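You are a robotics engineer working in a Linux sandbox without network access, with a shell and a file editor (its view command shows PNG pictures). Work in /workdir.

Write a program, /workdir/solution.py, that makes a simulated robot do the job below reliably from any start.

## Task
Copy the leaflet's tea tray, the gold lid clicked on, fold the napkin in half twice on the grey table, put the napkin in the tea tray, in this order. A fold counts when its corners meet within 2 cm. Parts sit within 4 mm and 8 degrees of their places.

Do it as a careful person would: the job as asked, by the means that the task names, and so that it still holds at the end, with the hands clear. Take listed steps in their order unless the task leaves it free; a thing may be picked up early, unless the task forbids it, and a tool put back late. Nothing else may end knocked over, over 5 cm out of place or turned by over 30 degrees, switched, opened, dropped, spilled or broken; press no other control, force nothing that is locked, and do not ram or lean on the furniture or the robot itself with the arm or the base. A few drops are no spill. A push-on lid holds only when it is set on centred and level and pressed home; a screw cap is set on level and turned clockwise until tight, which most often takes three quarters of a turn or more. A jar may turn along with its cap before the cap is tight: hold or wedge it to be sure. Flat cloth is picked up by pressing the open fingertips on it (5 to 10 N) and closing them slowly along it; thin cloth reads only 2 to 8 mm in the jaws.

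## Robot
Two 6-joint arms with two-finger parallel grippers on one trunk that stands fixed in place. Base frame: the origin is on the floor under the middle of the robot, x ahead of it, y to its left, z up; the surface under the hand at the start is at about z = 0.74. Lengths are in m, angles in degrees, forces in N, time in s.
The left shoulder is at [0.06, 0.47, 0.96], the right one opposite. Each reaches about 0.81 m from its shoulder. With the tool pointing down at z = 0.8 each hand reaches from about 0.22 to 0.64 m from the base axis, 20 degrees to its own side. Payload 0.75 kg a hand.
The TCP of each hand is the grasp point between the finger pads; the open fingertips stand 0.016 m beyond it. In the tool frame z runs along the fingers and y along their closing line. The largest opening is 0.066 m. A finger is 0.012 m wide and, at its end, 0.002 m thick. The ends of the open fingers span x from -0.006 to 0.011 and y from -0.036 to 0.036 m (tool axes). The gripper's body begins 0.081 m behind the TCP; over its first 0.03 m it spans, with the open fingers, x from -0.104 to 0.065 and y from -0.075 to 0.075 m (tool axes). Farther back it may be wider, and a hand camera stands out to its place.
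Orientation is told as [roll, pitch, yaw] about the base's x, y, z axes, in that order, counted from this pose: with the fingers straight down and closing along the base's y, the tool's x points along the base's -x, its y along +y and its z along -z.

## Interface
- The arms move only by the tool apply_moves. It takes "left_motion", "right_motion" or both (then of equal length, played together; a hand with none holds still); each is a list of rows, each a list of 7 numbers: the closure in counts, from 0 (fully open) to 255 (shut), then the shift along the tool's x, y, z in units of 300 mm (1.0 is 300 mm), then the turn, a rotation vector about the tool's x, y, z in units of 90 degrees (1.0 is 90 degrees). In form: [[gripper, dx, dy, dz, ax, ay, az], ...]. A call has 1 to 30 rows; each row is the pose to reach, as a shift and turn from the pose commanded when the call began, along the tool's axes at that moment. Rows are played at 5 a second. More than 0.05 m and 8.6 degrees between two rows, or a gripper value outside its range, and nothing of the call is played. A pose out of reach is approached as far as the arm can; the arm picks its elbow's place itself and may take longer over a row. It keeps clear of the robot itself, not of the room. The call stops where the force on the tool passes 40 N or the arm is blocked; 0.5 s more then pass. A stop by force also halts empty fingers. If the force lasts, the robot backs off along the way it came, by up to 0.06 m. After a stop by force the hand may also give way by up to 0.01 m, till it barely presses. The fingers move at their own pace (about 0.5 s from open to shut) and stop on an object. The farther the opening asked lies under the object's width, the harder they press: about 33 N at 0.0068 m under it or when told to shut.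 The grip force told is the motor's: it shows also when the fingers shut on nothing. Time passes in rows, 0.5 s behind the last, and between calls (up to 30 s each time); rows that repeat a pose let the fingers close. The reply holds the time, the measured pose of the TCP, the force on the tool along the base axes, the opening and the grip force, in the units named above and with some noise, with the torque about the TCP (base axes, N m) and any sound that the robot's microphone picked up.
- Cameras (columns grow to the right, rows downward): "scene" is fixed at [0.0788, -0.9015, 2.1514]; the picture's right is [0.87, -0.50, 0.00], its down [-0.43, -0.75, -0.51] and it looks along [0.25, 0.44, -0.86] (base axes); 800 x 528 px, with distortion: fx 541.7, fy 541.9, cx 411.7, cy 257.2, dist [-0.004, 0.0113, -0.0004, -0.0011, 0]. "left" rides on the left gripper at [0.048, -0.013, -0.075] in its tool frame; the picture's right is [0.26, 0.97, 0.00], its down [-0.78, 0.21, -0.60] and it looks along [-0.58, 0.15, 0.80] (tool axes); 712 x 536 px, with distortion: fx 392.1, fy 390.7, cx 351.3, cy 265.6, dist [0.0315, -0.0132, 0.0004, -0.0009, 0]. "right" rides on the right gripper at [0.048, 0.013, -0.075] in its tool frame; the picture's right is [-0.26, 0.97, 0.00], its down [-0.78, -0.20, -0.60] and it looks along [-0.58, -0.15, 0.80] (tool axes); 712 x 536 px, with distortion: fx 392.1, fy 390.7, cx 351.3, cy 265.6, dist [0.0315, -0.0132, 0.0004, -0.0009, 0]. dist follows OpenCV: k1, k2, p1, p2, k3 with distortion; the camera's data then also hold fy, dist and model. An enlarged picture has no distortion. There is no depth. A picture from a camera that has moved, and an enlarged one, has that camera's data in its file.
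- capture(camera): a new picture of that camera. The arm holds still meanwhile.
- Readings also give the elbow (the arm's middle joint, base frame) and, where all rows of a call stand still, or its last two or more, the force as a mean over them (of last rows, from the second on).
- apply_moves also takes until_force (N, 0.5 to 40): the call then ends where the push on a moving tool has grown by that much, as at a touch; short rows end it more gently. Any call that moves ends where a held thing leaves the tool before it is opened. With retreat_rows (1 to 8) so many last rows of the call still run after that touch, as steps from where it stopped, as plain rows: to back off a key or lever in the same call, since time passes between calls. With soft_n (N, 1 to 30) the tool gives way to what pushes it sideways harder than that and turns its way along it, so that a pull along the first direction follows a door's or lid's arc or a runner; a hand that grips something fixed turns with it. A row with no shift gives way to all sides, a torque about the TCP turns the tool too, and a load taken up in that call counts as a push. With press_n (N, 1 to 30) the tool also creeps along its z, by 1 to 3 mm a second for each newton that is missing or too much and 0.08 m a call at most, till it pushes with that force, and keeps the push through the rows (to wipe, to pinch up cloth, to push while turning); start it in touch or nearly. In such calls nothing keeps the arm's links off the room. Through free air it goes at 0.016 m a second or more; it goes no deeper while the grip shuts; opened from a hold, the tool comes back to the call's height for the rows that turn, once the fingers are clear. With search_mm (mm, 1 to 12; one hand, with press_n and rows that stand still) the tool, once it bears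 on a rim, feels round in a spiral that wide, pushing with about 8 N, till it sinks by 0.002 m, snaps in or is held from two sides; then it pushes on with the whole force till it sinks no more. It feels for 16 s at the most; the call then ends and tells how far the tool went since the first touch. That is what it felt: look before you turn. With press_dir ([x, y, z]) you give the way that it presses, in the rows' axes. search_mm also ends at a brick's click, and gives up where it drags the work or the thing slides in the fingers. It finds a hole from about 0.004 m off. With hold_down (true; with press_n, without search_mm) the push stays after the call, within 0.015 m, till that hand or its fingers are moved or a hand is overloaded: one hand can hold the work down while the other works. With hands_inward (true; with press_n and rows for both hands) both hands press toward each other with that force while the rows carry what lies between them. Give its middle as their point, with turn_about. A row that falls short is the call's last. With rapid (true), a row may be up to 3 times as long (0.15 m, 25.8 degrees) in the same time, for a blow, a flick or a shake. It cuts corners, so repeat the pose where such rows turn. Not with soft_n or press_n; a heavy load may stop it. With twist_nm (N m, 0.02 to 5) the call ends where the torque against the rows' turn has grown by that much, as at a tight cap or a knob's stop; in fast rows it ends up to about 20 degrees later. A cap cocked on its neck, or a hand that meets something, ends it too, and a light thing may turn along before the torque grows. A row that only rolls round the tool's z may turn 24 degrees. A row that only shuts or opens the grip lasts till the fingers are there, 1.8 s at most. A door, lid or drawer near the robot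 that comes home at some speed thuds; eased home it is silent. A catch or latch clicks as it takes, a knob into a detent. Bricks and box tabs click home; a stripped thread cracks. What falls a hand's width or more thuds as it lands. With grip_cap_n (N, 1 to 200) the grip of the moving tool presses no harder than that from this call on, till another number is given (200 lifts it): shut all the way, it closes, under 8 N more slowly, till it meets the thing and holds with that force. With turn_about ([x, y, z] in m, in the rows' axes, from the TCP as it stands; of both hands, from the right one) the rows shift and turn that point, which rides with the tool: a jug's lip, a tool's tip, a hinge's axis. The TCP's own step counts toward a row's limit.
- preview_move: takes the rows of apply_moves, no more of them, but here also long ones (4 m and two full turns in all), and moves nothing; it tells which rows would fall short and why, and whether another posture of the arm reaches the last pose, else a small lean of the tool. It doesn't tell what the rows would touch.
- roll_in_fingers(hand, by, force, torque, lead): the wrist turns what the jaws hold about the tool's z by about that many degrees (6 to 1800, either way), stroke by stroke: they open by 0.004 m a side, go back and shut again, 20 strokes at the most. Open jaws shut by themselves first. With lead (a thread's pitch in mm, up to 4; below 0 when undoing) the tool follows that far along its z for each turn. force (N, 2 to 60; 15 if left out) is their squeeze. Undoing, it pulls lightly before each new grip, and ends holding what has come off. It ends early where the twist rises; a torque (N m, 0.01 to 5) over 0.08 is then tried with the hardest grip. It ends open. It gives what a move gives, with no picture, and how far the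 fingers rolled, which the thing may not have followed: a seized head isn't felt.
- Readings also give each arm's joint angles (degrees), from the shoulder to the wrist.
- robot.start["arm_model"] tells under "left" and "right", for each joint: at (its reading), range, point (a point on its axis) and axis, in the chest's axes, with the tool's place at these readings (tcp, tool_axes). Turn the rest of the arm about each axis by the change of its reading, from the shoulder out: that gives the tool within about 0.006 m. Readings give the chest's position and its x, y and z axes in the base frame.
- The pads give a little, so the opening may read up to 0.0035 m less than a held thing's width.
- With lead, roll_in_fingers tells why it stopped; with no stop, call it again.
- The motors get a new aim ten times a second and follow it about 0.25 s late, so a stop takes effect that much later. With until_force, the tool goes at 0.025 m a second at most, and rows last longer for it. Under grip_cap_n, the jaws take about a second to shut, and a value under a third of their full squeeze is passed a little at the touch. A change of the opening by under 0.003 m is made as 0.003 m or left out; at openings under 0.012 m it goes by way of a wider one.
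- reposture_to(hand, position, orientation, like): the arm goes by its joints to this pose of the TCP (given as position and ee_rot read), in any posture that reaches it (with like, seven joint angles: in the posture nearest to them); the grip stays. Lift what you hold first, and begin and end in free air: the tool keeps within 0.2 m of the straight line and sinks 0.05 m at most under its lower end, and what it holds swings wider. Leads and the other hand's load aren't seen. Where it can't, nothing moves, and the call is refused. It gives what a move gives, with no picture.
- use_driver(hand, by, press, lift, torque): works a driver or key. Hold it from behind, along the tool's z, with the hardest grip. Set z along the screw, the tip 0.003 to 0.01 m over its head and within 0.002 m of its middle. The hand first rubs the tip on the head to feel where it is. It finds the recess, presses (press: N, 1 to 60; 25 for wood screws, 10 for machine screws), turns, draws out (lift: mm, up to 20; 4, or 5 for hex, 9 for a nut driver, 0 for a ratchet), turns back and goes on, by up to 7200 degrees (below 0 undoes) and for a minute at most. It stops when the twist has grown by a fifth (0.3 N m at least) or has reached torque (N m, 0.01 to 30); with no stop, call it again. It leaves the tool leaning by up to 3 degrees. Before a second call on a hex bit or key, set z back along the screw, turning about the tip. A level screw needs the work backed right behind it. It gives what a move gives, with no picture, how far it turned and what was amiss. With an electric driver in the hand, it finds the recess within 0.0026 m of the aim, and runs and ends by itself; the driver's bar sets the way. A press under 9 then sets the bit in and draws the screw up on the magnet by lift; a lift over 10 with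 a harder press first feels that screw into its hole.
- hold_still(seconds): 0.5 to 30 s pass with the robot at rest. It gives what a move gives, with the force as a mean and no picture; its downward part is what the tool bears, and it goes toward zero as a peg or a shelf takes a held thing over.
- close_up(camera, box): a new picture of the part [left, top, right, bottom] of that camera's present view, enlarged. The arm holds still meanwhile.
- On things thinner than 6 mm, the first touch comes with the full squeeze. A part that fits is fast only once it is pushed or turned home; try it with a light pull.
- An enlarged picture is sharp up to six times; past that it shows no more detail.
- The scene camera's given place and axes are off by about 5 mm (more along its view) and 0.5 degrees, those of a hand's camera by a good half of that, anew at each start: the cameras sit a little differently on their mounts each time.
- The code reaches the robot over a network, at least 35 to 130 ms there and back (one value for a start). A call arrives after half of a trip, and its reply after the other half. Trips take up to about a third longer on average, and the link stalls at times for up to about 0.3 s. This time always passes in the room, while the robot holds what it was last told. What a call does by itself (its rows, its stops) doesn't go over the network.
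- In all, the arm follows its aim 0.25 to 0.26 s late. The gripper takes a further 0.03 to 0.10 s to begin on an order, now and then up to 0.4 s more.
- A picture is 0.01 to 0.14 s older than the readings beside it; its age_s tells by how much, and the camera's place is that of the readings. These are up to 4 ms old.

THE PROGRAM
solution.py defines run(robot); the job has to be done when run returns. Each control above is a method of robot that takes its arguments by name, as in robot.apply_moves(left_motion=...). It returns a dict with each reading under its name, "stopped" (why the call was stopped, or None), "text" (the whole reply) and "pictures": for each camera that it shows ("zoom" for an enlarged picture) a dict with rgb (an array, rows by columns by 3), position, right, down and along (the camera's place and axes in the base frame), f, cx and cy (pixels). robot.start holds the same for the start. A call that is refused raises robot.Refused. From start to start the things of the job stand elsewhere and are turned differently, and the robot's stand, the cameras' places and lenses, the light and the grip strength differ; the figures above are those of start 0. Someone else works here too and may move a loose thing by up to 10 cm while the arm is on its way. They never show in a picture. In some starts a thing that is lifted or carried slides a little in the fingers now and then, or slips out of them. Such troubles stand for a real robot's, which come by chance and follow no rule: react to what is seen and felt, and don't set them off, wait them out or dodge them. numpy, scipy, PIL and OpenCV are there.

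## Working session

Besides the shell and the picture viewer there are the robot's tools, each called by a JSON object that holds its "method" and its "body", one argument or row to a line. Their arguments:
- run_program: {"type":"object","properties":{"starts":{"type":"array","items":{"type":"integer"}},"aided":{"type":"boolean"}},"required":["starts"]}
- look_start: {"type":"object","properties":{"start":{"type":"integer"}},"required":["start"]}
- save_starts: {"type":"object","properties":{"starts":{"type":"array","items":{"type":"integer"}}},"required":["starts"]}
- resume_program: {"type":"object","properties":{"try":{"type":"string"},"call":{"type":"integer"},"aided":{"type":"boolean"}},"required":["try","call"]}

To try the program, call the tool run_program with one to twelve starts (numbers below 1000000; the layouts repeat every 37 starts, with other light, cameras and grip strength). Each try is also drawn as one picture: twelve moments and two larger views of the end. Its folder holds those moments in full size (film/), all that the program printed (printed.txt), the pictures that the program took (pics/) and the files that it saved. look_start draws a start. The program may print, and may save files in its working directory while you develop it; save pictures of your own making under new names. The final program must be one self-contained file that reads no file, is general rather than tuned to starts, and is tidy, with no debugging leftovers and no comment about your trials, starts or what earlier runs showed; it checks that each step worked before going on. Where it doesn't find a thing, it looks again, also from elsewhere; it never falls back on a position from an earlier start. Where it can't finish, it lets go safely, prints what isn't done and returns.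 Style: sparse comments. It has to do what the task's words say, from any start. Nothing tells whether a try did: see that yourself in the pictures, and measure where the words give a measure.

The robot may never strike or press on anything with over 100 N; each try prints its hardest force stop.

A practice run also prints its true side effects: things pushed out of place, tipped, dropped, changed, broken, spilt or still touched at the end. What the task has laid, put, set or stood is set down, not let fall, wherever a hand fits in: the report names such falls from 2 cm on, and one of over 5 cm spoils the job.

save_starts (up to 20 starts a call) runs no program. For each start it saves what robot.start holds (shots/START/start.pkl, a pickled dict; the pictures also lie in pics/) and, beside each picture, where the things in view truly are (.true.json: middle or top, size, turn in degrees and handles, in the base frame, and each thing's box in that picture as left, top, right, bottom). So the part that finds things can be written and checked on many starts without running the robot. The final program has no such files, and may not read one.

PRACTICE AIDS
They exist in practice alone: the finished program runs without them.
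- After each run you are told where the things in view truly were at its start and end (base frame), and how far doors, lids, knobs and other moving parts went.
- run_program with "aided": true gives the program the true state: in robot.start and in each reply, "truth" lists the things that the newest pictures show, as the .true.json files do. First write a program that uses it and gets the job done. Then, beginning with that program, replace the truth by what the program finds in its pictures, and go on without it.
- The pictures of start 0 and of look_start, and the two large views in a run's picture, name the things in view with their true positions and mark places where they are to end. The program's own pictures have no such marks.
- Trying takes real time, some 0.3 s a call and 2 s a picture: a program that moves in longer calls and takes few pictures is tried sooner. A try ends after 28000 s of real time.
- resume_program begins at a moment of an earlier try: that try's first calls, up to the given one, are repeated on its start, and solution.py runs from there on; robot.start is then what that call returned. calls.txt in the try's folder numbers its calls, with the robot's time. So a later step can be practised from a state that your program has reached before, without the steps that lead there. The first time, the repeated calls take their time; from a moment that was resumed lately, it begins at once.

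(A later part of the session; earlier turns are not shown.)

```bash
cd /workdir; cat src/d_job.py | head -290
```

```text
PARTS_AREA, MIDDLE_AREA = ((0.2, 0.0), (0.84, 0.66)), ((0.2, -0.34), (0.74, 0.06))


def clearance(points, things):
    """The least distance from points to the things, taken as cylinders."""
    least = 1.0
    for thing in things:
        offsets = points - thing.place
        z = offsets @ thing.axis
        out = np.sqrt(np.maximum((offsets ** 2).sum(-1) - z ** 2, 0)) - thing.kind.radius
        up = np.maximum(z - thing.kind.height, -z)
        least = min(least, np.where((out > 0) & (up > 0), np.hypot(out, up), np.maximum(out, up)).min())
    return least


class Held:
    """A part in the fingers, with its pose in the tool frame."""

    def __init__(self, kind, local):
        self.kind, self.local = kind, local

    def seen_from(self, tool):
        return Fit(*compose(tool, self.local), self.kind)

    def tool_for(self, place, axis, axes):
        """The tool's pose, as near the given axes as can be, that stands the part on a place."""
        axes = swing(axes @ self.local[1][:, 2], axis) @ axes
        return place - axes @ self.local[0], axes


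class Seat:
    """A part's place in the tray's frame, how deep the part enters it, and the part that a lid is to sit on."""

    def __init__(self, spot, drop, base=None):
        self.spot, self.drop, self.base = spot, drop, base


class Bench:
    """The two arms and what they know of the table."""

    def __init__(self, robot):
        readings = dict(robot.start)
        self.left, self.right = self.arms = [Arm(robot, readings, side) for side in ("left", "right")]
        self.tray = Thing(None)
        self.loose, self.placed, self.landmarks = [], [], [self.tray]
        self.napkin = None

    def calibrate(self):
        calibrate(self.arms, self.landmarks)

    def doubt(self, arm):
        """How far the tilt of the arm's camera may be off."""
        count = sum(1 if thing.kind else 3 for thing in self.landmarks for look in thing.looks if look[0] is arm)
        return 0.05 if count < 8 else 0.02

    def obstacles(self, but=None):
        return [thing for thing in self.loose + self.placed if thing is not but]

    def on_tray(self, point):
        return self.tray.place + self.tray.axes @ point

    def over_tray(self, points, margin=0.0):
        return np.all(abs((points - self.tray.place) @ self.tray.axes[:, :2]) < TRAY_HALF + margin, -1)

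    def level(self, place):
        """The height of what lies under a place."""
        spot = (place - self.tray.place) @ self.tray.axes[:, :2]
        sunk = np.all((spot > BASIN[0]) & (spot < BASIN[1])) or norm(SOCKETS[:, :2] - spot).min() < 0.005
        return TABLE_Z + self.over_tray(place) * (TRAY_HEIGHT - SOCKET_DEPTH * sunk)

    def free(self, pose, margin=0.01):
        """Whether the open hand at that pose keeps off the things, the tray and the robot's own body."""
        points = pose[0] + hand_points(FULL_OPENING) @ pose[1].T
        above_tray = np.all(points[self.over_tray(points, margin), 2] > TABLE_Z + TRAY_HEIGHT + margin)
        return above_tray and clearance(points, self.obstacles()) > margin and points[:, 0].min() > 0.165

    def route(self, arm, goal, margin=0.014):
        """The lowest way to a pose, up, across and down, that keeps the hand and its load off everything."""
        start, points = arm.pose(), hand_points(FULL_OPENING if arm.held is None else arm.read("opening"))
        if arm.held:
            points = np.vstack([points, arm.held.local[0] + body_points(arm.held.kind) @ arm.held.local[1].T])
        across = np.cross(unit(at(goal[0] - start[0], 0)), UP)
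        middle = turn(turn_vector(goal[1] @ start[1].T) / 2) @ start[1]
        for lift in np.arange(0, 0.2, 0.015):
            for aside in (0, 0.05, -0.05, 0.1, -0.1):
                lows = [TABLE_Z + (0.022 if arm.held else 0.012) + 0.018 * self.over_tray(p, 0.05) - (points @ axes.T)[:, 2].min() + lift for p, axes in (start, goal)]
                ends = [(at(p, max(p[2], *lows)), axes) for p, axes in (start, goal)]
                stops = [ends[0]] + [((ends[0][0] + ends[1][0]) / 2 + aside * across, middle)] * bool(aside) + [ends[1]]
                poses = arm.line(stops[1:], 0.02, stops[0])
                if all(arm.reaches(*pose) and pose[0][0] > 0.23 for pose in poses):
                    if clearance(np.vstack([p + points @ axes.T for p, axes in poses[1:-1] or poses]), self.obstacles()) > margin:
                        return stops[int(norm(ends[0][0] - start[0]) < 0.002):] + [goal] * bool(norm(ends[1][0] - goal[0]) > 1e-6)
        return None

    def travel(self, arm, goal):
        for _ in range(3):
            stops = self.route(arm, goal) or self.route(arm, goal, 0.002)
            if stops is None:
                place, axes = arm.pose()
                stops = [(at(place, max(place[2], 0.95)), axes), self.rest_pose(arm, 0.97), (at(goal[0], max(goal[0][2], 0.95)), goal[1]), goal]
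            stopped = arm.move(*stops)["stopped"]
            self.check_hold(arm)
            if stopped:
                arm.resync()
            if not stopped or norm(arm.pose()[0] - goal[0]) < 0.012:
                return
            if "reach" not in stopped and "left the tool" not in stopped:
                break
        raise Trouble(f"the {arm.side} arm was stopped on its way: {stopped}")

    @staticmethod
    def check_hold(arm):
        if arm.held and arm.read("opening") < arm.held.kind.width * 0.6 - 0.004:
            name, arm.held = arm.held.kind.name, None
            raise Slipped(f"the {name} slipped out")

    @staticmethod
    def rest_pose(arm, z=0.95):
        return np.array([0.42, 0.33 * arm.outward, z]), hand_axes(-20 * arm.outward)

    def other(self, arm):
        return self.right if arm is self.left else self.left

    def park(self, arm):
        if arm.pose()[0][1] * arm.outward < 0.25:
            self.travel(arm, self.rest_pose(arm))

    @staticmethod
    def back_off(arm, height):
        """Lifts the open hand to where it sees what lies under it."""
        place, axes = arm.pose()
        arm.open_to(FULL_OPENING)
        arm.move((place + height * UP - 0.03 * at(axes[:, 2], 0) - 0.012 * axes[:, 0], axes))
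        arm.resync()

    @staticmethod
    def view_pose(arm, point, distance, swivel=0):
        """A pose from which the point shows clear of the fingers, from as straight above as the arm can."""
        ray = unit(np.array([0.002, 0, 0.06]) - arm.camera[0])
        for lean in range(-18, 50, 4):
            axes = hand_axes(arm.bearing(point) + swivel, lean)
            place = point - axes @ (arm.camera[0] + distance * ray)
            if arm.reaches(place, axes, 0.01) and place[0] > 0.24:
                return place, axes
        return None

    def notice(self, view, low, high):
        """Enters the loose parts that a picture shows within an area."""
        doubt, wanted, seen = self.doubt(view.arm), list(PARTS), []
        for thing in self.placed:
            wanted.remove(thing.kind)
        z = TABLE_Z + SOCKET_DEPTH * self.over_tray(at(np.add(low, high) / 2, TABLE_Z), -0.02)
        for fit in view.find_parts(dict.fromkeys(wanted), low, high, z, doubt, self.placed):
            if any(norm((fit.place - thing.place)[:2]) < 0.035 for thing in self.placed):
                continue
            same = [thing for thing in self.loose if thing.kind is fit.kind and thing not in seen]
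            same.sort(key=lambda thing: norm((thing.place - fit.place)[:2]))
            known = same and any(look[0] is view.arm for look in same[0].looks)
            if same and norm((same[0].place - fit.place)[:2]) < 0.004 + 1.6 * doubt * norm(fit.place - view.eye) + 0.015 * (not known):
                thing = same[0]
            else:
                if same and len(same) + sum(thing.kind is fit.kind for thing in seen) >= wanted.count(fit.kind):
                    self.loose.remove(same[0])
                thing = Thing(fit.kind, self.level(fit.place))
                self.loose.append(thing)
                self.landmarks.append(thing)
            thing.seen(view, fit)
            seen.append(thing)
        self.calibrate()
        return seen

    def search(self, arm, low, high, found, distance=0.36):
        """Looks over an area, from the pose that shows most that is unseen, till found() or all is seen."""
        if found():
            return True
        self.park(self.other(arm))
        arm.open_to(FULL_OPENING)
        cells = np.array([(x, y, TABLE_Z + 0.02) for x in np.arange(low[0], high[0], 0.025) for y in np.arange(low[1], high[1], 0.025)])
        need = np.ones(len(cells))
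        poses = [self.view_pose(arm, cell, distance, swivel) for cell in cells[::1 + len(cells) // 65] for swivel in (-35, 0, 35)]
        poses = [pose for pose in poses if pose and self.free(pose) and pose[0][1] * arm.outward > -0.1]
        steep = [unit(compose(pose, arm.camera)[0] - cells)[:, 2] for pose in poses]
        shown = [(arm.margins(pose, cells) > 0.03) * np.clip(3 * sine - 1.6, 0, 0.9) for pose, sine in zip(poses, steep)]
        for _ in range(10):
            if found() or not poses:
                break
            gains = np.array(shown) @ need
            best = int(np.argmax(gains))
            if gains[best] < 4:
                break
            need *= 1 - shown.pop(best)
            self.travel(arm, poses.pop(best))
            self.notice(arm.look(), low, high)
        return bool(found())

    def all_known(self):
        return len(self.loose) + len(self.placed) >= len(PARTS)

    def locate(self, kind):
        def found():
            return [thing for thing in self.loose if thing.kind is kind]

        tray_area = self.tray.place[:2] - TRAY_HALF, self.tray.place[:2] + TRAY_HALF
        for arm, area, distance in ((self.left, PARTS_AREA, 0.36), (self.right, MIDDLE_AREA, 0.3), (self.right, tray_area, 0.25),
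                                    (self.left, PARTS_AREA, 0.22)):
            if self.search(arm, *area, found, distance):
                return min(found(), key=lambda thing: thing.place[1])
        raise GiveUp(f"the {kind.name} was not found standing on the table")

    def find_tray(self):
        arm = self.right
        for point in ((0.45, -0.38), (0.5, -0.28), (0.5, -0.5), (0.38, -0.2), (0.58, -0.4)):
            self.travel(arm, self.view_pose(arm, at(point, TABLE_Z), 0.38))
            view = arm.look()
            fit = view.find_tray(self.doubt(arm))
            if fit and fit.share > 0.6 - 0.02 * len(self.placed) and fit.count > 200:
                break
        else:
            raise GiveUp("the tray was not found")
        if self.tray.looks and norm((fit.place - self.tray.place)[:2]) > 0.008:
            self.tray = Thing(None)
            self.landmarks.append(self.tray)
        self.tray.seen(view, fit)
        self.calibrate()
        for thing in self.placed:
            thing.place = self.on_tray(thing.spot)
        for offset, distance, swivel in (((0.08, -0.06), 0.22, -30), ((0.08, 0.09), 0.2, 25)):
            pose = self.view_pose(arm, self.on_tray(at(offset, TRAY_HEIGHT)), distance, swivel)
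            if pose and self.free(pose) and not arm.held:
                self.travel(arm, pose)
                self.see_tray(arm.look(), 2)

    def see_tray(self, view, slack=1.0):
        things = self.obstacles() + ([view.arm.held.seen_from(view.tool)] if view.arm.held else [])
        mark = self.tray.axes.T @ (view.tool[0] - self.tray.place) * [1, 1, 0]

        def edges(place, axes, eye):
            return tray_edges(place - axes @ mark, axes, eye)

        spread = np.array([0.003, 0.003, 0.002, 0.008, 0.008, 0.01]) * slack
        fit = view.fit(edges, self.on_tray(mark), self.tray.axes, spread, things, TRAY_TINT)
        fit.place = fit.place - fit.axes @ mark
        LOG(f"    tray fit {fit.share:.2f} {fit.count} {np.round((fit.place + fit.axes @ mark - self.on_tray(mark)) * 1000, 1)}")
        if fit.share < 0.45 or fit.count < 30:
            return None
        if fit.count > 100:
            self.tray.seen(view, fit)
            self.calibrate()
        return fit

    @staticmethod
    def grasp_pose(kind, place, axes):
        return place + max(kind.grasp, 0.003 + 0.006 * norm(axes[:2, 2])) * UP - axes @ PINCH, axes

    def grasp_costs(self, arm, kind, place, lean, opening, things):
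        """For each heading at which the hand can hold the part at that place: (cost, heading)."""
        points, costs = hand_points(opening), []
        for swivel in range(-120, 121, 10):
            tool, axes = self.grasp_pose(kind, place, hand_axes(arm.bearing(place) + swivel, lean))
            if arm.reaches(tool, axes, 0.003) and arm.reaches(tool + 0.04 * UP, axes, 0.002):
                hand = tool + points @ axes.T
                room = clearance(np.vstack([hand, hand + 0.025 * UP, hand - 0.03 * axes[:, 2]]), things)
                if room > 0.001 and hand[points[:, 2] < 0, 2].min() > TABLE_Z + 0.008:
                    tight = max(0.016 - room, 0) / 0.003
                    straight = max(0.45 - inverse(arm.side, tool, axes)[4], 0) / 0.1
                    stretch = max(arm.span(tool, axes) - 0.57, 0) / 0.015 + 3 * (not arm.reaches(tool, axes, 0.008))
                    costs.append((tight ** 2 + straight ** 2 + stretch ** 2 + (swivel / 60) ** 2, arm.bearing(place) + swivel))
        return costs

    def plan(self, arm, thing, goals):
        """The hand's axes for taking the part, the goal to set it on, from a list of (place, cost), and the axes there."""
        kind, things, best = thing.kind, self.obstacles(thing), None
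        for lean in range(0, 51, 5):
            if best and best[0] < (lean / 14) ** 2:
                break
            takes = self.grasp_costs(arm, kind, thing.place, lean, min(kind.width + 0.02, FULL_OPENING), things)
            for place, cost in goals if takes else ():
                near = [other for other in things if norm((other.place - place)[:2]) > 0.01]
                for put, heading in self.grasp_costs(arm, kind, place, lean, kind.width + 0.006, near):
                    total = (lean / 14) ** 2 + min(takes)[0] + cost + put
                    if best is None or total < best[0]:
                        best = total, hand_axes(min(takes)[1], lean), place, hand_axes(heading, lean)
        return best and best[1:]

    def on_napkin(self, place):
        """How far inside the flat napkin's edges a place lies."""
        return cross(unit(np.roll(self.napkin, -1, 0) - self.napkin), place[:2] - self.napkin).min()
```

```bash
cd /workdir; cat src/d_job.py | tail -n +291; cat src/f_run.py
```

```text
    def spots(self, but=None):
        """Free places between the arms where a part can wait for the right hand, with their costs."""
        spots = []
        for x in self.tray.place[0] - TRAY_HALF[0] + np.arange(0.012, 0.24, 0.02):
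            for y in np.arange(-0.15, 0.1, 0.015):
                place = at((x, y), TABLE_Z)
                room, inside = clearance(place[None] + 0.005 * UP, self.obstacles(but)), self.on_napkin(place)
                left, right = (max(norm((place - arm.shoulder)[:2]) - 0.55, 0) for arm in self.arms)
                if room > 0.07 and not self.over_tray(place, 0.05):
                    cost = (right / 0.025) ** 2 + 30 * max(0.13 - room, 0) + 30 * max(0.35 - x, 0) + 20 * (abs(inside) < 0.04) + 3 * (inside > 0)
                    spots.append((cost + (left / 0.04) ** 2, place + 0.0015 * (inside > 0) * UP, cost))
        return [spot[1:] for spot in sorted(spots, key=lambda spot: spot[0])[:30:2]]

    def puckers(self, kind, place):
        """Whether the part must not be pressed down: the gold lid's thin rim would gather the cloth into the fingers."""
        return kind is GOLD_LID and self.on_napkin(place) > -0.03 and not self.over_tray(place)

    def see_held(self, view, slack=1.0):
        held = view.arm.held
        guess = held.seen_from(view.tool)
        fit = view.fit_part(held.kind, guess.place, guess.axis, np.array([0.002, 0.002, 0.002, 0.04, 0.04, 0]) * slack)
        if fit.share < 0.5 and slack < 2:
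            self.see_held(view, 3)
        elif fit.share > 0.4:
            held.local = relative(view.tool, (fit.place, fit.axes))
        LOG(f"    held {held.kind.name} share {fit.share:.2f} n {fit.count} moved {np.round((fit.place - guess.place) * 1000, 1)} tilt {np.round(np.degrees(fit.axis[:2]), 1)}")

    def take(self, arm, thing, goals):
        """Picks the part up, and returns the goal and the hand's axes for setting it down."""
        kind = thing.kind
        arm.open_to(FULL_OPENING)
        for _ in range(4):
            plan = self.plan(arm, thing, goals)
            if not plan:
                raise Trouble(f"the {arm.side} hand cannot get at the {kind.name}")
            tool, axes = self.grasp_pose(kind, thing.place, plan[0])
            above = max(kind.height - kind.grasp + 0.022, 0.04) * UP - 0.03 * at(axes[:, 2], 0) - 0.012 * axes[:, 0]
            self.travel(arm, arm.drawn_in(tool + above, axes))
            arm.resync()
            expected = thing.place
            seen = self.notice(arm.look(), expected[:2] - 0.13, expected[:2] + 0.13)
            same = [other for other in seen if other.kind is kind and (other is thing or thing not in self.loose)]
            if not same:
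                self.loose = [other for other in self.loose if other is not thing]
                raise Trouble(f"the {kind.name} is not where it was")
            thing = same[0]
            LOG(f"  take {kind.name} {arm.side} lean {np.degrees(np.arccos(-axes[2, 2])):.0f} off {np.round((thing.last_seen()[0] - expected) * 1000, 1)}")
            hand = tool + hand_points(kind.width) @ axes.T
            if norm((thing.place - expected)[:2]) < 0.012 and clearance(hand, self.obstacles(thing)) > 0:
                self.loose.remove(thing)
                self.grasp(arm, kind, thing.last_seen()[0], axes)
                return plan[1:]
        raise Trouble(f"the {kind.name} does not stay put")

    def grasp(self, arm, kind, place, axes):
        rising = self.puckers(kind, place)
        tool, axes = self.grasp_pose(kind, place - 0.001 * rising * UP, axes)
        arm.open_to(kind.width + 0.02)
        over = tool + (kind.height - kind.grasp + 0.005) * UP
        arm.move((over, axes), step=0.015)
        arm.settle(over, axes, 0.0015, 2)
        arm.move((tool, axes), step=0.012)
        arm.settle(tool, axes, 0.0015, 2)
        if arm.pose()[0][2] - tool[2] > 0.003:
            arm.move((tool, axes), step=0.003)
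        if rising:
            arm.creep_up(2)
        shift, turned_axes = relative(arm.pose(), (place, np.eye(3)))
        LOG(f"    before closing {np.round((arm.pose()[0] - tool) * 1000, 1)} {rising}")
        arm.open_to(0)
        if rising:
            arm.creep_up(4)
        else:
            arm.set_opening(0)
        LOG(f"    opening {arm.read('opening')} miss {np.round(axes.T @ (arm.pose()[0] - tool) * 1000, 1)}")
        if abs(arm.read("opening") + 0.0015 - kind.width) > 0.005:
            raise Slipped(f"the grasp missed the {kind.name}")
        arm.held = Held(kind, (shift - [0, (shift + turned_axes[:, 2] * kind.grasp)[1], 0], turned_axes))
        arm.move((tool + 0.015 * UP, axes), step=0.01)
        self.check_hold(arm)

    def let_go(self, arm, kind, extra):
        """Opens a little, and lifts the hand clear of the part."""
        (place, axes), rise = arm.pose(), kind.height - kind.grasp + 0.008
        arm.relax()
        arm.set_opening(kind.width + extra)
        arm.held = None
        arm.move((place + rise * UP, axes), step=0.012)
        self.back_off(arm, max(0.022, 0.045 - rise))

    def set_down(self, arm, place, axes):
        held = arm.held
        tool, axes = held.tool_for(place, UP, axes)
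        self.travel(arm, (tool + 0.022 * UP, axes))
        self.see_held(arm.look())
        tool, axes = held.tool_for(place, UP, axes)
        arm.move((tool + 0.006 * UP, axes), (tool + (0.003 if self.puckers(held.kind, place) else -0.0025) * UP, axes), step=0.004)
        self.check_hold(arm)
        LOG(f"    set down {np.round((arm.pose()[0] - tool) * 1000, 1)} F {arm.read('wrist_force')}")
        thing = Thing(held.kind, self.level(place))
        thing.place = at(held.seen_from(arm.pose()).place, thing.z)
        self.let_go(arm, held.kind, 0.014)
        self.loose.append(thing)
        self.landmarks.append(thing)
        self.notice(arm.look(), place[:2] - 0.05, place[:2] + 0.05)

    def check_tray(self, arm, axes):
        """Looks from over the basin whether the tray still stands where it did."""
        self.travel(arm, arm.held.tool_for(self.on_tray([-0.03, 0, TRAY_HEIGHT + 0.022]), UP, axes))
        view = arm.look()
        self.see_held(view)
        if not self.see_tray(view, 2):
            self.find_tray()

    def see_seat(self, view, seat, part, guess):
        """Where the seat shows past the part that is over it: by the part that it is on, or else by the tray."""
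        if seat.base:
            fit = view.fit_part(seat.base.kind, seat.base.place, UP, [0.003, 0.003, 0.0015, 0.008, 0.008, 0], self.obstacles(seat.base) + [part])
            LOG(f"    base fit {fit.share:.2f} {fit.count} {np.round((fit.place - seat.base.place) * 1000, 1)}")
            return fit.place + fit.axis * (seat.spot - seat.base.spot)[2] if fit.share > 0.45 and fit.count > 24 else guess
        fit = self.see_tray(view)
        return compose(view.arm.pose(), relative(view.tool, (fit.place + fit.axes @ seat.spot, fit.axes)))[0] if fit else guess

    def lower_into(self, arm, seat, axes):
        held, goal, drop = arm.held, self.on_tray(seat.spot), seat.drop
        tool, axes = held.tool_for(goal, UP, axes)
        self.travel(arm, (tool + (drop + 0.019) * UP, axes))
        for gap in (0.005, 0.003, 0.003):
            view = arm.look()
            self.see_held(view)
            goal = self.see_seat(view, seat, held.seen_from(view.tool), goal)
            tool, axes = held.tool_for(goal, UP, axes)
            miss = held.seen_from(arm.pose()).place - goal
            LOG(f"    over seat {np.round(miss * 1000, 1)}")
            if gap < 0.005 and norm(miss[:2]) < 0.001:
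                break
            arm.settle(tool + (drop + gap) * UP, axes, 0.0006)
            self.check_hold(arm)
        arm.move((tool - 0.004 * UP, axes), step=0.003)
        self.check_hold(arm)
        LOG(f"    seated {np.round((arm.pose()[0] - tool) * 1000, 1)} F {arm.read('wrist_force')}")
        if arm.pose()[0][2] - tool[2] > drop / 2:
            arm.feel([[arm.grip] + [0] * 6] * 3, press_n=10, search_mm=4, press_dir=(axes.T @ -UP).tolist())
            LOG(f"    searched {np.round((arm.pose()[0] - tool) * 1000, 1)}")

    @staticmethod
    def click_home(arm):
        for force in (14, 21, 28):
            if not arm.snapped:
                press({arm: force})
                LOG(f"    pressed {force} {arm.snapped} {np.round(arm.tips() * 1000, 1)} F {arm.read('wrist_force')}")

    def press_on_top(self, arm, thing):
        top, axes = thing.place + thing.kind.height * UP, arm.pose()[1]
        arm.open_to(0.012)
        glide([{arm: (top + 0.02 * UP, axes)}, {arm: (top + 0.002 * UP, axes)}], 0.008)
        self.click_home(arm)
        self.back_off(arm, 0.045)

    def inspect(self, arm, kind, seat):
        """Where the part that was let go over its seat shows, or None; and how it lies off the seat, in the tray's frame."""
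        view, mark, goal = arm.look(), Thing(kind).mark, self.on_tray(seat.spot)
        goal = self.see_seat(view, seat, Fit(goal, np.eye(3), kind), goal)
        view.update()
        beside = [other for other in self.obstacles() if norm((other.place - goal)[:2]) > 0.02]
        for slack in (1, 4):
            fit = view.fit_part(kind, goal, UP, np.array([0.002, 0.002, 0.003, 0.04, 0.04, 0]) * slack, beside)
            off = self.tray.axes.T @ (fit.place + fit.axes @ mark - goal) - mark
            LOG(f"    after {kind.name} share {fit.share:.2f} n {fit.count} off {np.round(off * 1000, 1)} tilt {np.round(np.degrees(fit.axis[:2]), 1)}")
            if fit.share > 0.45 and fit.count > 20:
                return fit, off
        return None, None

    def seat(self, arm, seat, axes):
        """Sets the held part on its seat, and takes it up again as long as it does not sit there."""
        kind, arm.snapped = arm.held.kind, False
        self.check_tray(arm, axes)
        for again in range(4):
            try:
                self.lower_into(arm, seat, axes)
                if kind is GOLD_LID and arm.synced:
                    self.click_home(arm)
            except Slipped as trouble:
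                print(trouble)
            self.let_go(arm, kind, 0.008)
            fit, off = self.inspect(arm, kind, seat)
            if fit is None or norm(off[:2]) > 0.02:
                raise Slipped(f"the {kind.name} is not on its seat")
            within = 0.003 + 0.001 * again if kind is POT_LID else 0.008
            if norm(off[:2]) < within and off[2] < 0.0045 and norm(fit.axis[:2]) < 0.12 or arm.snapped:
                thing = Thing(kind)
                thing.spot = seat.spot + np.clip(off, -0.001, 0.001) * [1, 1, 0]
                thing.place = self.on_tray(thing.spot)
                if kind is GOLD_LID and not arm.snapped:
                    self.press_on_top(arm, fit)
                if kind is not GOLD_LID or arm.snapped:
                    self.placed.append(thing)
                    return thing
            if again < 3:
                self.grasp(arm, kind, fit.place, axes)
        raise GiveUp(f"the {kind.name} does not go home")

    def install(self, kind, seat):
        """Brings a part to its seat. If the right hand cannot reach it, the left one first sets it nearer."""
        for _ in range(10):
            thing, arm = self.locate(kind), self.right
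            goals, where = [(self.on_tray(seat.spot), 0)], thing.place[:2]
            try:
                if norm((thing.place - arm.shoulder)[:2]) < 0.63 and self.plan(arm, thing, goals):
                    self.park(self.left)
                    return self.seat(arm, seat, self.take(arm, thing, goals)[1])
                self.park(arm)
                arm = self.left
                self.set_down(arm, *self.take(arm, thing, self.spots(thing)))
            except Trouble as trouble:
                print(trouble)
                if arm.held:
                    self.put_aside(arm)
                if isinstance(trouble, Slipped):
                    where = arm.tips()[:2]
                    arm.set_opening(FULL_OPENING)
                    arm.move((arm.pose()[0] + 0.03 * UP, arm.pose()[1]))
                    self.back_off(arm, 0.04)
                    self.notice(arm.look(), where - 0.13, where + 0.13)
                self.search(arm, where - 0.16, where + 0.16, self.all_known, 0.25)
        raise GiveUp(f"the {kind.name} is not in its place")

    def put_aside(self, arm):
        place = self.on_tray(at(BASIN.mean(0), TRAY_HEIGHT - SOCKET_DEPTH)) if arm is self.right else self.spots()[0][0]
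        self.set_down(arm, place, hand_axes(arm.bearing(place), np.degrees(np.arccos(-arm.pose()[1][2, 2]))))

    def survey(self):
        for arm in self.arms:
            arm.resync()
        self.find_tray()
        self.search(self.left, *PARTS_AREA, lambda: self.all_known() and self.doubt(self.left) < 0.03)

    def lay_tray(self):
        sockets = [Seat(at(socket, TRAY_HEIGHT - SOCKET_DEPTH), SOCKET_DEPTH) for socket in SOCKETS]
        cup = self.install(CUP, sockets[0])
        self.install(CUP, sockets[1])
        self.install(STRAINER, Seat(cup.spot + 0.028 * UP, 0.026))
        pot = self.install(POT, sockets[2])
        caddy = self.install(CADDY, sockets[3])
        self.install(POT_LID, Seat(pot.spot + 0.068 * UP, 0.007, pot))
        self.install(GOLD_LID, Seat(caddy.spot + 0.056 * UP, 0.011, caddy))


def clear_hands(bench):
    for arm in bench.arms:
        try:
            if arm.held:
                bench.put_aside(arm)
            arm.set_opening(FULL_OPENING)
            if arm.pose()[0][2] < 0.86:
                bench.back_off(arm, 0.06)
            bench.travel(arm, bench.rest_pose(arm))
        except (Trouble, arm.robot.Refused) as trouble:
            print(f"The {arm.side} hand could not be parked: {trouble}")


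def run(robot):
    bench = Bench(robot)
    robot.bench = bench  #D
    napkin = Napkin(bench)
    steps = [("laying the tea tray", (bench.survey, napkin.find, bench.lay_tray)), ("the first fold", (napkin.fold_once,)),
             ("the second fold", (napkin.fold_again,)), ("putting the napkin in the tray", (napkin.put_in_tray,))]
    try:
        while steps:
            for action in steps[0][1]:
                action()
            steps.pop(0)
    except (Trouble, GiveUp, robot.Refused) as trouble:
        print(f"Not done: {', '.join(name for name, _ in steps)}, because {trouble}.")
    clear_hands(bench)
```

```bash
cd /workdir; cat src/b_see.py
```

```text
class Kind:
    """A round part. In mm: its profile (radius, height), its rings (radius, height, dip toward the eye) and the height
    of the fingertips on it. Then the limits of its top's looks, as View.looks gives them, and how clearly its edges show."""

    def __init__(self, name, profile, rings, grasp, looks, clarity=1.0):
        self.name, self.looks, self.clarity = name, np.array(looks), clarity
        self.radii, self.heights = np.array(profile).T / 1000
        self.rings = np.array(rings) / 1000
        self.height, self.radius = self.heights[-1], self.radii.max()
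        self.grasp = grasp / 1000
        self.width = 2 * self.radius_at(self.grasp + np.arange(0, 0.012, 0.001)).max()

    def radius_at(self, heights):
        return np.interp(heights, self.heights, self.radii)

    def depth(self, place, axis, points):
        """How deep points lie in the part; below 0 outside it."""
        offsets = points - place
        z = offsets @ axis
        r = np.sqrt(np.maximum((offsets ** 2).sum(-1) - z ** 2, 0))
        return np.minimum(self.radius_at(z) - r, np.minimum(z, self.height - z))

    def hides(self, place, axis, points, eye, margin):
        rays = unit(eye - points)
        nearest = ((place + axis * self.height / 2 - points) * rays).sum(-1)
        steps = np.clip(nearest[:, None] + np.linspace(-0.045, 0.045, 46), 0.001, norm(eye - points)[:, None])
        return self.depth(place, axis, points[:, None] + steps[..., None] * rays[:, None]).max(1) > -margin

    def edges(self, place, axes, eye):
        axis = axes[:, 2]
        height = (eye - place) @ axis
        out = eye - place - height * axis
        u = unit(out)
        v = np.cross(axis, u)
        a = np.linspace(0, 2 * np.pi, 48, endpoint=False)[:, None]
        points = [r * (np.cos(a) * u + np.sin(a) * v) + (z - sag * np.cos(a)) * axis for r, z, sag in self.rings]
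        tangents = [np.cos(a) * v - np.sin(a) * u] * len(points)
        z = np.arange(0.003, self.height - 0.003, 0.0002)
        r, slope = self.radius_at(z), (self.radius_at(z + 0.002) - self.radius_at(z - 0.002)) / 0.004
        cosine = np.clip((r + slope * (height - z)) / (norm(out) + 1e-9), -1, 1)
        run = np.cumsum(np.hypot(r * np.gradient(np.arccos(cosine)), 0.0002 * norm(unit(eye - place) @ axes[:, :2]))) // 0.003
        keep = (np.diff(run, prepend=0) > 0) & (abs(cosine) < 1) & (abs(slope) < 0.42)
        z, r, slope, cosine = (x[keep, None] for x in (z, r, slope, cosine))
        for side in (1, -1):
            outward = cosine * u + side * np.sqrt(1 - cosine ** 2) * v
            points.append(r * outward + z * axis)
            tangents.append(axis + slope * outward)
        points, tangents = place + np.vstack(points), np.vstack(tangents)
        seen = ~self.hides(place, axis, points, eye, -0.0007)
        return points[seen], tangents[seen]


CUP = Kind("cup", [(20, 0), (21, 1), (21.5, 12), (23.3, 20), (26.6, 31), (27, 40), (26.9, 53), (26, 54)],
           [(27, 53.5, 0), (23.8, 53.6, 0.1), (21.1, 0.7, -0.4)],
           34, [(-0.38, 0.03), (-0.38, -0.03), (-1.35, 0.15), (-2.2, -0.45)])
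POT = Kind("honey pot", [(20, 0), (20.9, 1), (21.2, 12), (22.7, 18), (25.8, 32), (25.1, 45), (19.5, 63), (20.7, 74), (20.3, 75)],
           [(20.9, 74.3, 0.1), (17.8, 74.7, 0.6), (20.5, 0.7, -0.4)],
           31, [(-0.04, 0.2), (-0.21, 0.03), (-1.2, 0.5), (-2.2, -0.5)], 0.78)
CADDY = Kind("caddy", [(25, 0), (25, 56), (23.3, 56.1), (23.3, 66), (22.5, 67)],
             [(23, 66, -0.6), (20.4, 67.2, 0.3), (24.9, 56, 0.3), (24.9, 0.4, -0.4)],
             38, [(0.11, 0.44), (-0.49, -0.14), (-1.7, -0.55), (-2.2, 0)])
GOLD_LID = Kind("gold lid", [(26, 0), (25.9, 15), (25, 16)],
                [(25, 15.8, 0), (25.8, 0.2, 0.2)],
                7.5, [(-0.05, 0.45), (-1.4, -0.43), (-1.1, 0.9), (-0.7, 0.2)])
POT_LID = Kind("pot lid", [(14, 0), (14, 6.9), (22.5, 7), (22.5, 9.5), (7.1, 12.5), (7.5, 19), (7.9, 26), (5, 29)],
               [(22.8, 8.4, 0.5)],
               16, [(-0.1, 0.18), (-0.12, 0.12), (0.14, 0.9), (-0.55, 0.15)])
STRAINER = Kind("strainer", [(16.5, 0), (22.5, 25.9), (28.5, 26), (28.5, 29)],
                [(28.4, 28.9, 0), (21.6, 29, 0), (16, 0.3, -0.3)],
                21, [(-0.07, 0.16), (-0.1, 0.13), (-0.9, 0.4), (-1.25, 0.05)])
PARTS = [CUP, CUP, STRAINER, POT, CADDY, POT_LID, GOLD_LID]

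TABLE_Z, TRAY_HEIGHT, SOCKET_DEPTH = 0.74, 0.018, 0.012
TRAY_TINT = np.array([0.7, 0.6, -0.5])
TRAY_HALF = np.array([0.16, 0.15])
BASIN = np.array([[-0.153, -0.143], [0.066, 0.143]])
SOCKETS = np.array([[0.113, 0.105, 0.0225], [0.113, 0.035, 0.0225], [0.113, -0.035, 0.0225], [0.113, -0.105, 0.026]])


def box_corners(low, high):
    return np.array([[low[0], low[1]], [high[0], low[1]], [high[0], high[1]], [low[0], high[1]]])


def tray_edges(place, axes, eye):
    """The tray's outline, basin and sockets, each running with the bright wood on its left."""
    eye = axes.T @ (eye - place)
    points, tangents = [], []
    for corners, outer in ((box_corners(-TRAY_HALF, TRAY_HALF), True), (box_corners(*BASIN)[::-1], False)):
        for a, b in zip(corners, np.roll(corners, -1, 0)):
            side_shows = outer and cross(b - a, eye[:2] - a) < 0
            line = a + np.linspace(0.02, 0.98, 56)[:, None] * (b - a)
            points.append(np.c_[line, np.full(56, 0 if side_shows else TRAY_HEIGHT)])
            tangents.append(np.tile(at(unit(b - a), 0), (56, 1)))
    a = np.linspace(0, 2 * np.pi, 40, endpoint=False)
    for x, y, r in SOCKETS:
        points.append(np.c_[x + r * np.cos(a), y + r * np.sin(a), 0 * a + TRAY_HEIGHT])
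        tangents.append(np.c_[np.sin(a), -np.cos(a), 0 * a])
    return place + np.vstack(points) @ axes.T, np.vstack(tangents) @ axes.T


def finger_edges(opening):
    """The fingers' outline in the tool frame, running with the finger on its right."""
    tip_back, tip_front = np.array([-1.23, -0.1, 15]), np.array([8.55, -0.1, 15])
    lines = [(tip_back, tip_front, 8, 0.15, 0.85), ([8.55, 2.27, 15], [15.73, 17.03, -20], 20, 0.04, 0.75),
             ([-17.39, 4.37, -30], tip_back, 24, 0, 0.96)]
    points, tangents = [], []
    for side in (1, -1):
        for a, b, count, begin, end in lines:
            a, b = ((np.array(p) / 1000 + [0, opening / 2, 0]) * [1, side, 1] for p in (a, b))
            points.append(a + np.linspace(begin, end, count)[:, None] * (b - a))
            tangents.append(np.tile(unit(b - a) * side, (count, 1)))
    return np.vstack(points), np.vstack(tangents)


class Fit:
    """Where a model's edges lie in a picture, and what share of them was found there."""

    def __init__(self, place, axes, kind=None):
        self.place, self.axes, self.axis, self.kind = place, axes, axes[:, 2], kind
        self.share = self.count = self.in_view = self.score = 0


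class View:
    """A picture of a hand's camera, without its distortion, placed by the arm's calibration."""

    FINGER = np.array([[-1.2, -0.1, 15], [8.6, -0.1, 15], [8.6, 2.3, 15], [14.5, 14.5, -14], [21, 29, -40], [5, 45, -60],
                       [-28.2, 7.4, -60]]) / 1000

    def __init__(self, picture, arm):
        self.arm, self.joints, self.opening = arm, arm.joints(), arm.read("opening")
        self.f, self.centre = picture["f"], np.array([picture["cx"], picture["cy"]])
        lens = np.array([[self.f, 0, picture["cx"]], [0, self.f, picture["cy"]], [0, 0, 1]])
        given = lens * [[1, 1, 1], [1, picture.get("fy", self.f) / self.f, 1], [1, 1, 1]]
        size = picture["rgb"].shape[1::-1]
        maps = cv2.initUndistortRectifyMap(given, np.array(picture.get("dist", [0] * 5), float), None, lens, size, cv2.CV_32FC1)
        rgb = cv2.remap(picture["rgb"], *maps, cv2.INTER_CUBIC, borderMode=cv2.BORDER_REPLICATE)
        self.rgb = cv2.GaussianBlur(rgb.astype(np.float32), (0, 0), 0.8)
        self.update()

    def update(self):
        self.tool = forward(self.arm.side, self.joints + self.arm.bias)
        self.eye, self.axes = compose(self.tool, self.arm.camera)
        hidden = np.zeros(self.rgb.shape[:2], np.uint8)
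        for side in (1, -1):
            corners = (self.FINGER + [0, self.opening / 2, 0]) * [1, side, 1]
            cv2.fillPoly(hidden, [np.round(self.project(self.tool[0] + corners @ self.tool[1].T)).astype(np.int32)], 1)
        self.clear = cv2.dilate(hidden, np.ones((9, 9), np.uint8)) == 0
        self.clear[:3] = self.clear[-3:] = self.clear[:, :3] = self.clear[:, -3:] = False

    def project(self, points):
        local = (points - self.eye) @ self.axes
        return np.clip(local[..., :2] / np.maximum(local[..., 2:], 0.003) * self.f + self.centre, -9000, 9000)

    def sample(self, pixels):
        flat = pixels.reshape(len(pixels), -1, 2).astype(np.float32)
        return cv2.remap(self.rgb, flat, None, cv2.INTER_LINEAR, borderMode=cv2.BORDER_REPLICATE).reshape(*pixels.shape[:-1], 3)

    def shows(self, pixels):
        spots = np.clip(np.round(pixels).astype(int), 0, np.array(self.clear.shape[::-1]) - 1)
        return self.clear[spots[..., 1], spots[..., 0]]

    def unhidden(self, points, things, margin=0.002):
        seen = self.shows(self.project(points))
        for thing in things:
            if seen.any():
                seen[seen] = ~thing.kind.hides(thing.place, thing.axis, points[seen], self.eye, margin)
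        return seen

    def steps_across(self, pixels, normals, reach, tint):
        """Edge strength (0 to 1) at half-pixel steps along the normals, and each peak's exact offset."""
        offsets = np.arange(-2 * reach - 3, 2 * reach + 4) / 2
        spots = pixels[:, None] + offsets[:, None] * normals[:, None]
        along = normals[:, None, ::-1] * [1, -1]
        before, after = self.sample(spots - 1.5 * along), self.sample(spots + 1.5 * along)
        colours = (before + after + self.sample(spots)) / 3
        change = colours[:, 4:] - colours[:, :-4]
        size = norm(change) if tint is None else np.maximum(change @ tint, 0)
        left, middle, right = size[:, :-2], size[:, 1:-1], size[:, 2:]
        peak = (middle >= left) & (middle > right) & self.shows(spots[:, 3:-3])
        contrast = np.maximum(middle - 0.8 * norm(after - before)[:, 3:-3], 0) / (colours[:, 3:-3].mean(2) + 60)
        exact = offsets[3:-3] + 0.25 * (left - right) / np.minimum(left - 2 * middle + right, -1e-6)
        return peak * contrast ** 2 / (contrast ** 2 + 0.045 ** 2), exact

    def fit(self, edges, place, axes, spread, things=(), tint=None, pivot=0.0):
        """Lays a model's edges on the picture's: a random search within the spread (3 shifts, 3 turns), then least squares."""
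        spread, change = np.array(spread, float), np.zeros(6)
        middle = place + pivot * axes[:, 2]
        draws = np.random.default_rng(0).normal(size=(2500, 6)) * spread
        draws[0] = 0
        for scale in (1, 0.5, 0.25, 0.1, 0, 0, 0, 0):
            rotation = turn(change[3:])
            fit = Fit(middle + change[:3] + rotation @ (place - middle), rotation @ axes)
            points, tangents = edges(fit.place, fit.axes, self.eye)
            seen = self.unhidden(points, things)
            if seen.sum() < 12:
                return fit
            points, tangents = points[seen], tangents[seen]
            pixels = self.project(points)
            normals = unit(self.project(points + 1e-4 * tangents) - pixels)[:, ::-1] * [1, -1]
            moves = [*np.eye(3), *(np.cross(e, points - middle - change[:3]) for e in np.eye(3))]
            slopes = np.array([((self.project(points + 1e-5 * m) - pixels) * normals).sum(1) for m in moves]).T / 1e-5
            if scale:
                shifts = (scale * draws @ slopes.T).astype(np.float32)
                reach = int(min(2.5 * shifts.std(0).max(), 90)) + 3
                strength = self.steps_across(pixels, normals, reach, tint)[0]
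                slack = max(0.22 * shifts.std(), 0.7)
                soft = strength.copy()
                for k in range(1, int(4 * slack) + 1):
                    near = strength * np.exp(-(k / 2 / slack) ** 2 / 2)
                    soft[:, k:] = np.maximum(soft[:, k:], near[:, :-k])
                    soft[:, :-k] = np.maximum(soft[:, :-k], near[:, k:])
                soft[:, [0, -1]] = 0
                scores = soft[np.arange(len(points)), np.clip(np.round(2 * (shifts + reach)).astype(int), 0, 4 * reach)].mean(1)
                change += scale * draws[np.argmax(scores - 0.006 * (((change + scale * draws) / (spread + 1e-9)) ** 2).sum(1))]
            else:
                strength, exact = self.steps_across(pixels, normals, 3, tint)
                best = np.arange(len(points)), np.argmax(strength * np.exp(-(np.arange(-6, 7) / 5) ** 2), 1)
                strength, misses = strength[best], np.clip(exact[best], -4, 4)
                weights = 0.5 * strength / (1 + (misses / 0.8) ** 2)
                prior = np.diag(1 / (spread + 1e-6) ** 2)
                change += np.linalg.solve(slopes.T * weights @ slopes + prior, slopes.T @ (weights * misses) - prior @ change)
        fit.share, fit.count, fit.in_view = np.mean(strength * np.exp(-(misses / 1.5) ** 2)), len(points), seen.mean()
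        return fit

    def fit_part(self, kind, place, axis, spread, things=()):
        fit = self.fit(kind.edges, place, axes_about(axis), spread, things, pivot=kind.rings[0][1])
        fit.kind, fit.share = kind, fit.share / kind.clarity
        return fit

    def fit_tray(self, place, axes, spread, things=()):
        return self.fit(tray_edges, place, axes, spread, things, TRAY_TINT)

    def fit_camera(self):
        """The camera's pose in the tool frame, from where the open fingers lie in the picture."""
        points, tangents = finger_edges(self.opening)
        self.clear[3:-3, 3:-3] = True
        fits = [self.fit(lambda place, axes, eye: (place + points @ axes.T, tangents @ axes.T), *self.tool,
                         [shift] * 3 + [0.004] * 3, tint=np.full(3, 0.6), pivot=-0.075) for shift in (0.003, 0.0045, 0.006, 0.008)]
        fit = next(fit for fit in fits if fit.share > max(other.share for other in fits) - 0.04)
        return relative((fit.place, fit.axes), (self.eye, self.axes)), fit.share

    def from_above(self, z, low, high, cell):
        """The picture laid on a level plane: the plane's points, their colours and which of them show."""
        x, y = np.meshgrid(np.arange(low[0], high[0], cell), np.arange(low[1], high[1], cell))
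        points = np.dstack([x, y, np.full_like(x, z)])
        pixels = self.project(points)
        return points, self.sample(pixels), self.shows(pixels)

    def likely_places(self, outlines, z, low, high, cell, blur, count):
        """Where on a level plane the picture's edges best follow one of the outlines (points and tangents about 0)."""
        border = max(abs(points).max() for points, _ in outlines) + cell
        points, colours, shown = self.from_above(z, np.subtract(low, border), np.add(high, border), cell)
        gy, gx = np.gradient(np.log(colours + 40), axis=(0, 1))
        energy = (gx ** 2 + gy ** 2).sum(2) + 0.025 ** 2
        fields = [cv2.GaussianBlur(f / energy * shown, (0, 0), blur / cell) for f in ((gy ** 2 - gx ** 2).sum(2), -2 * (gx * gy).sum(2))]
        half, scores = int(border / cell) + 1, []
        for outline, tangents in outlines:
            columns, rows = (np.round(outline[:, :2] / cell).astype(int) + half).T
            angles, score = 2 * np.arctan2(tangents[:, 1], tangents[:, 0]), 0
            for field, weights in zip(fields, (np.cos(angles), np.sin(angles))):
                kernel = np.zeros((2 * half + 1, 2 * half + 1), np.float32)
                np.add.at(kernel, (rows, columns), weights / len(outline))
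                score = score + cv2.filter2D(field.astype(np.float32), -1, kernel, borderType=cv2.BORDER_CONSTANT)
            scores.append(score * np.all((points[..., :2] >= low) & (points[..., :2] <= high), 2))
        best = np.max(scores, 0)
        peaks = np.argwhere((best > 0.08) & (best >= cv2.dilate(best, np.ones((13, 13), np.uint8))))
        peaks = sorted(map(tuple, peaks), key=lambda peak: -best[peak])[:count]
        return [(points[peak], np.argmax([score[peak] for score in scores])) for peak in peaks]

    def likely_parts(self, kind, low, high, z, count):
        a = np.linspace(0, 2 * np.pi, 120, endpoint=False)
        radius, height, _ = kind.rings[0]
        rings = [(np.c_[np.cos(a), np.sin(a)] * radius * scale, np.c_[-np.sin(a), np.cos(a)]) for scale in (0.88, 0.94, 1, 1.06)]
        return [p - height * UP for p, _ in self.likely_places(rings, z + height, low, high, 0.0015, 0.001, count)]

    def note_grey(self):
        """Keeps the table's colour, as this camera shows it."""
        _, colours, shown = self.from_above(TABLE_Z, (0.31, -0.42), (0.66, 0.52), 0.004)
        colours = colours[shown & (np.ptp(colours, axis=2) < 0.3 * colours.max(2)) & (colours.min(2) > 60)]
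        if len(colours) > 900:
            self.arm.greys.append(np.median(colours, 0))
            self.arm.grey = np.median(self.arm.greys, 0)

    def colours_on(self, fit, radii, height):
        a, r = (g.ravel()[:, None] for g in np.meshgrid(np.linspace(0, 6.1, 30), radii))
        pixels = self.project(fit.place + r * (np.cos(a) * fit.axes[:, 0] + np.sin(a) * fit.axes[:, 1]) + height * fit.axis)
        pixels = pixels[self.shows(pixels)]
        return self.sample(pixels) if len(pixels) else np.zeros((1, 3))

    def looks(self, kind, fit):
        """The top's log red/green, blue/green and brightness against the table, and its darkest tenth against its rim."""
        radius, height, _ = kind.rings[0]
        top, rim = self.colours_on(fit, radius * np.linspace(0.15, 0.7, 5), height), self.colours_on(fit, [radius - 0.0014], height)
        red, green, blue = np.log((np.median(top, 0) + 5) / (self.arm.grey + 5))
        return np.array([red - green, blue - green, green, np.log((np.percentile(top.mean(1), 10) + 5) / (np.median(rim.mean(1)) + 5))])

    def resembles(self, kind, fit):
        looks = self.looks(kind, fit)
        return bool(np.all((looks > kind.looks[:, 0]) & (looks < kind.looks[:, 1])))

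    def find_parts(self, kinds, low, high, z, doubt, things=()):
        """The upright parts within an area, best first; doubt is how far the camera's tilt may be off."""
        found = []
        for kind in kinds:
            for place in self.likely_parts(kind, low, high, z, 3 + int(9 * norm(np.subtract(high, low)))):
                if self.resembles_roughly(kind, place):
                    depth = 0.003 + 0.7 * doubt * norm(place - self.eye) + 0.004 * (z > TABLE_Z)
                    fit = self.fit_part(kind, place, UP, [0.004, 0.004, depth, doubt, doubt, 0], things)
                    fit.score = fit.share + 0.0008 * fit.count - 0.02 * ((fit.place[2] - z) / depth) ** 2
                    if fit.share > 0.52 and fit.score > 0.57 and fit.in_view > 0.55 and self.resembles(kind, fit):
                        found.append(fit)
        kept = []
        for fit in sorted(found, key=lambda fit: -fit.score):
            top = fit.place + fit.kind.rings[0][1] * fit.axis
            if all(norm(np.cross(unit(top - self.eye), other.place + other.kind.rings[0][1] * other.axis - self.eye)) > 0.025 for other in kept):
                kept.append(fit)
        return kept

    def resembles_roughly(self, kind, place):
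        looks = self.looks(kind, Fit(place, np.eye(3)))[:2]
        return np.all((looks > kind.looks[:2, 0] - 0.1) & (looks < kind.looks[:2, 1] + 0.1))

    def find_tray(self, doubt):
        yaws = np.radians(np.arange(-24, 25, 6))
        outlines = [tray_edges(np.zeros(3), about_z(yaw), UP) for yaw in yaws]
        spread = [0.008, 0.008, 0.3 * doubt, doubt, doubt, 0.04]
        fits = [self.fit_tray(at(place, TABLE_Z), about_z(yaws[i]), spread)
                for place, i in self.likely_places(outlines, TABLE_Z + TRAY_HEIGHT, (0.3, -0.7), (0.7, 0), 0.003, 0.005, 5)]
        return max(fits, key=lambda fit: (fit.share - 0.4) * fit.count, default=None)


class Thing:
    """A part or the tray at one resting place, with every look that the hands have had at it there."""

    def __init__(self, kind, z=TABLE_Z):
        self.kind, self.z, self.looks = kind, z, []
        self.mark = np.array([0, 0, kind.rings[0][1] if kind else TRAY_HEIGHT])
        self.place, self.axes, self.axis = np.zeros(3), np.eye(3), UP

    def seen(self, view, fit):
        self.looks.append((view.arm, view.joints, relative(view.tool, (fit.place + fit.axes @ self.mark, fit.axes))))
        self.place, self.axes, self.axis = fit.place, fit.axes, fit.axis

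    def last_seen(self):
        """Its pose by the last look alone: right for that hand, near where it looked from."""
        arm, joints, local = self.looks[-1]
        place, axes = compose(forward(arm.side, joints + arm.bias), local)
        return place - (axes @ self.mark if self.kind is None else self.mark), axes


def calibrate(arms, things):
    """Finds the joints' offsets with which all looks at each thing agree and put it level at its known height."""
    things = [thing for thing in things if thing.looks]
    for sweep in range(4):
        size = 12 + 3 * len(things)
        normal, pull = np.diag([1 / BIAS_SPREAD ** 2] * 12 + [1e-3] * (size - 12)), np.zeros(size)
        pull[:12] = -np.concatenate([arm.bias for arm in arms]) / BIAS_SPREAD ** 2
        for k, thing in enumerate(things):
            yaw = np.arctan2(thing.axes[1, 0], thing.axes[0, 0])
            for arm, joints, local in thing.looks:
                tool = forward(arm.side, joints + arm.bias)
                (place, axes), (eye, _) = compose(tool, local), compose(tool, arm.camera)
                points, pivots = joint_axes(arm.side, joints + arm.bias)
                slopes, first = np.zeros((6, size)), 6 * arms.index(arm)
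                slopes[:, first:first + 6] = np.c_[np.cross(pivots, place - points), pivots].T
                slopes[[0, 1, 5], 12 + 3 * k + np.arange(3)] = -1
                miss = np.r_[place - at(thing.place, thing.z + thing.mark[2]), turn_vector(axes @ about_z(-yaw))]
                distance, ray = norm(place - eye), unit(place - eye)
                across = 0.001 + 0.005 * distance
                weights = np.zeros((6, 6))
                weights[:3, :3] = np.linalg.inv(across ** 2 * np.eye(3) + np.outer(ray, ray) * (0.05 * distance ** 2) ** 2 * bool(thing.kind))
                weights[3:, 3:] = np.eye(3) / 0.007 ** 2 * (thing.kind is None)
                weights /= 1 + (miss @ weights @ miss / 12 if sweep else 0)
                normal += slopes.T @ weights @ slopes
                pull -= slopes.T @ weights @ miss
        change = np.linalg.solve(normal, pull)
        for i, arm in enumerate(arms):
            arm.bias = arm.bias + change[6 * i:6 * i + 6]
        for thing, (x, y, yaw) in zip(things, change[12:].reshape(-1, 3)):
            thing.place, thing.axis = at(thing.place[:2] + [x, y], thing.z), UP
            thing.axes = about_z(np.arctan2(thing.axes[1, 0], thing.axes[0, 0]) + yaw)
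```

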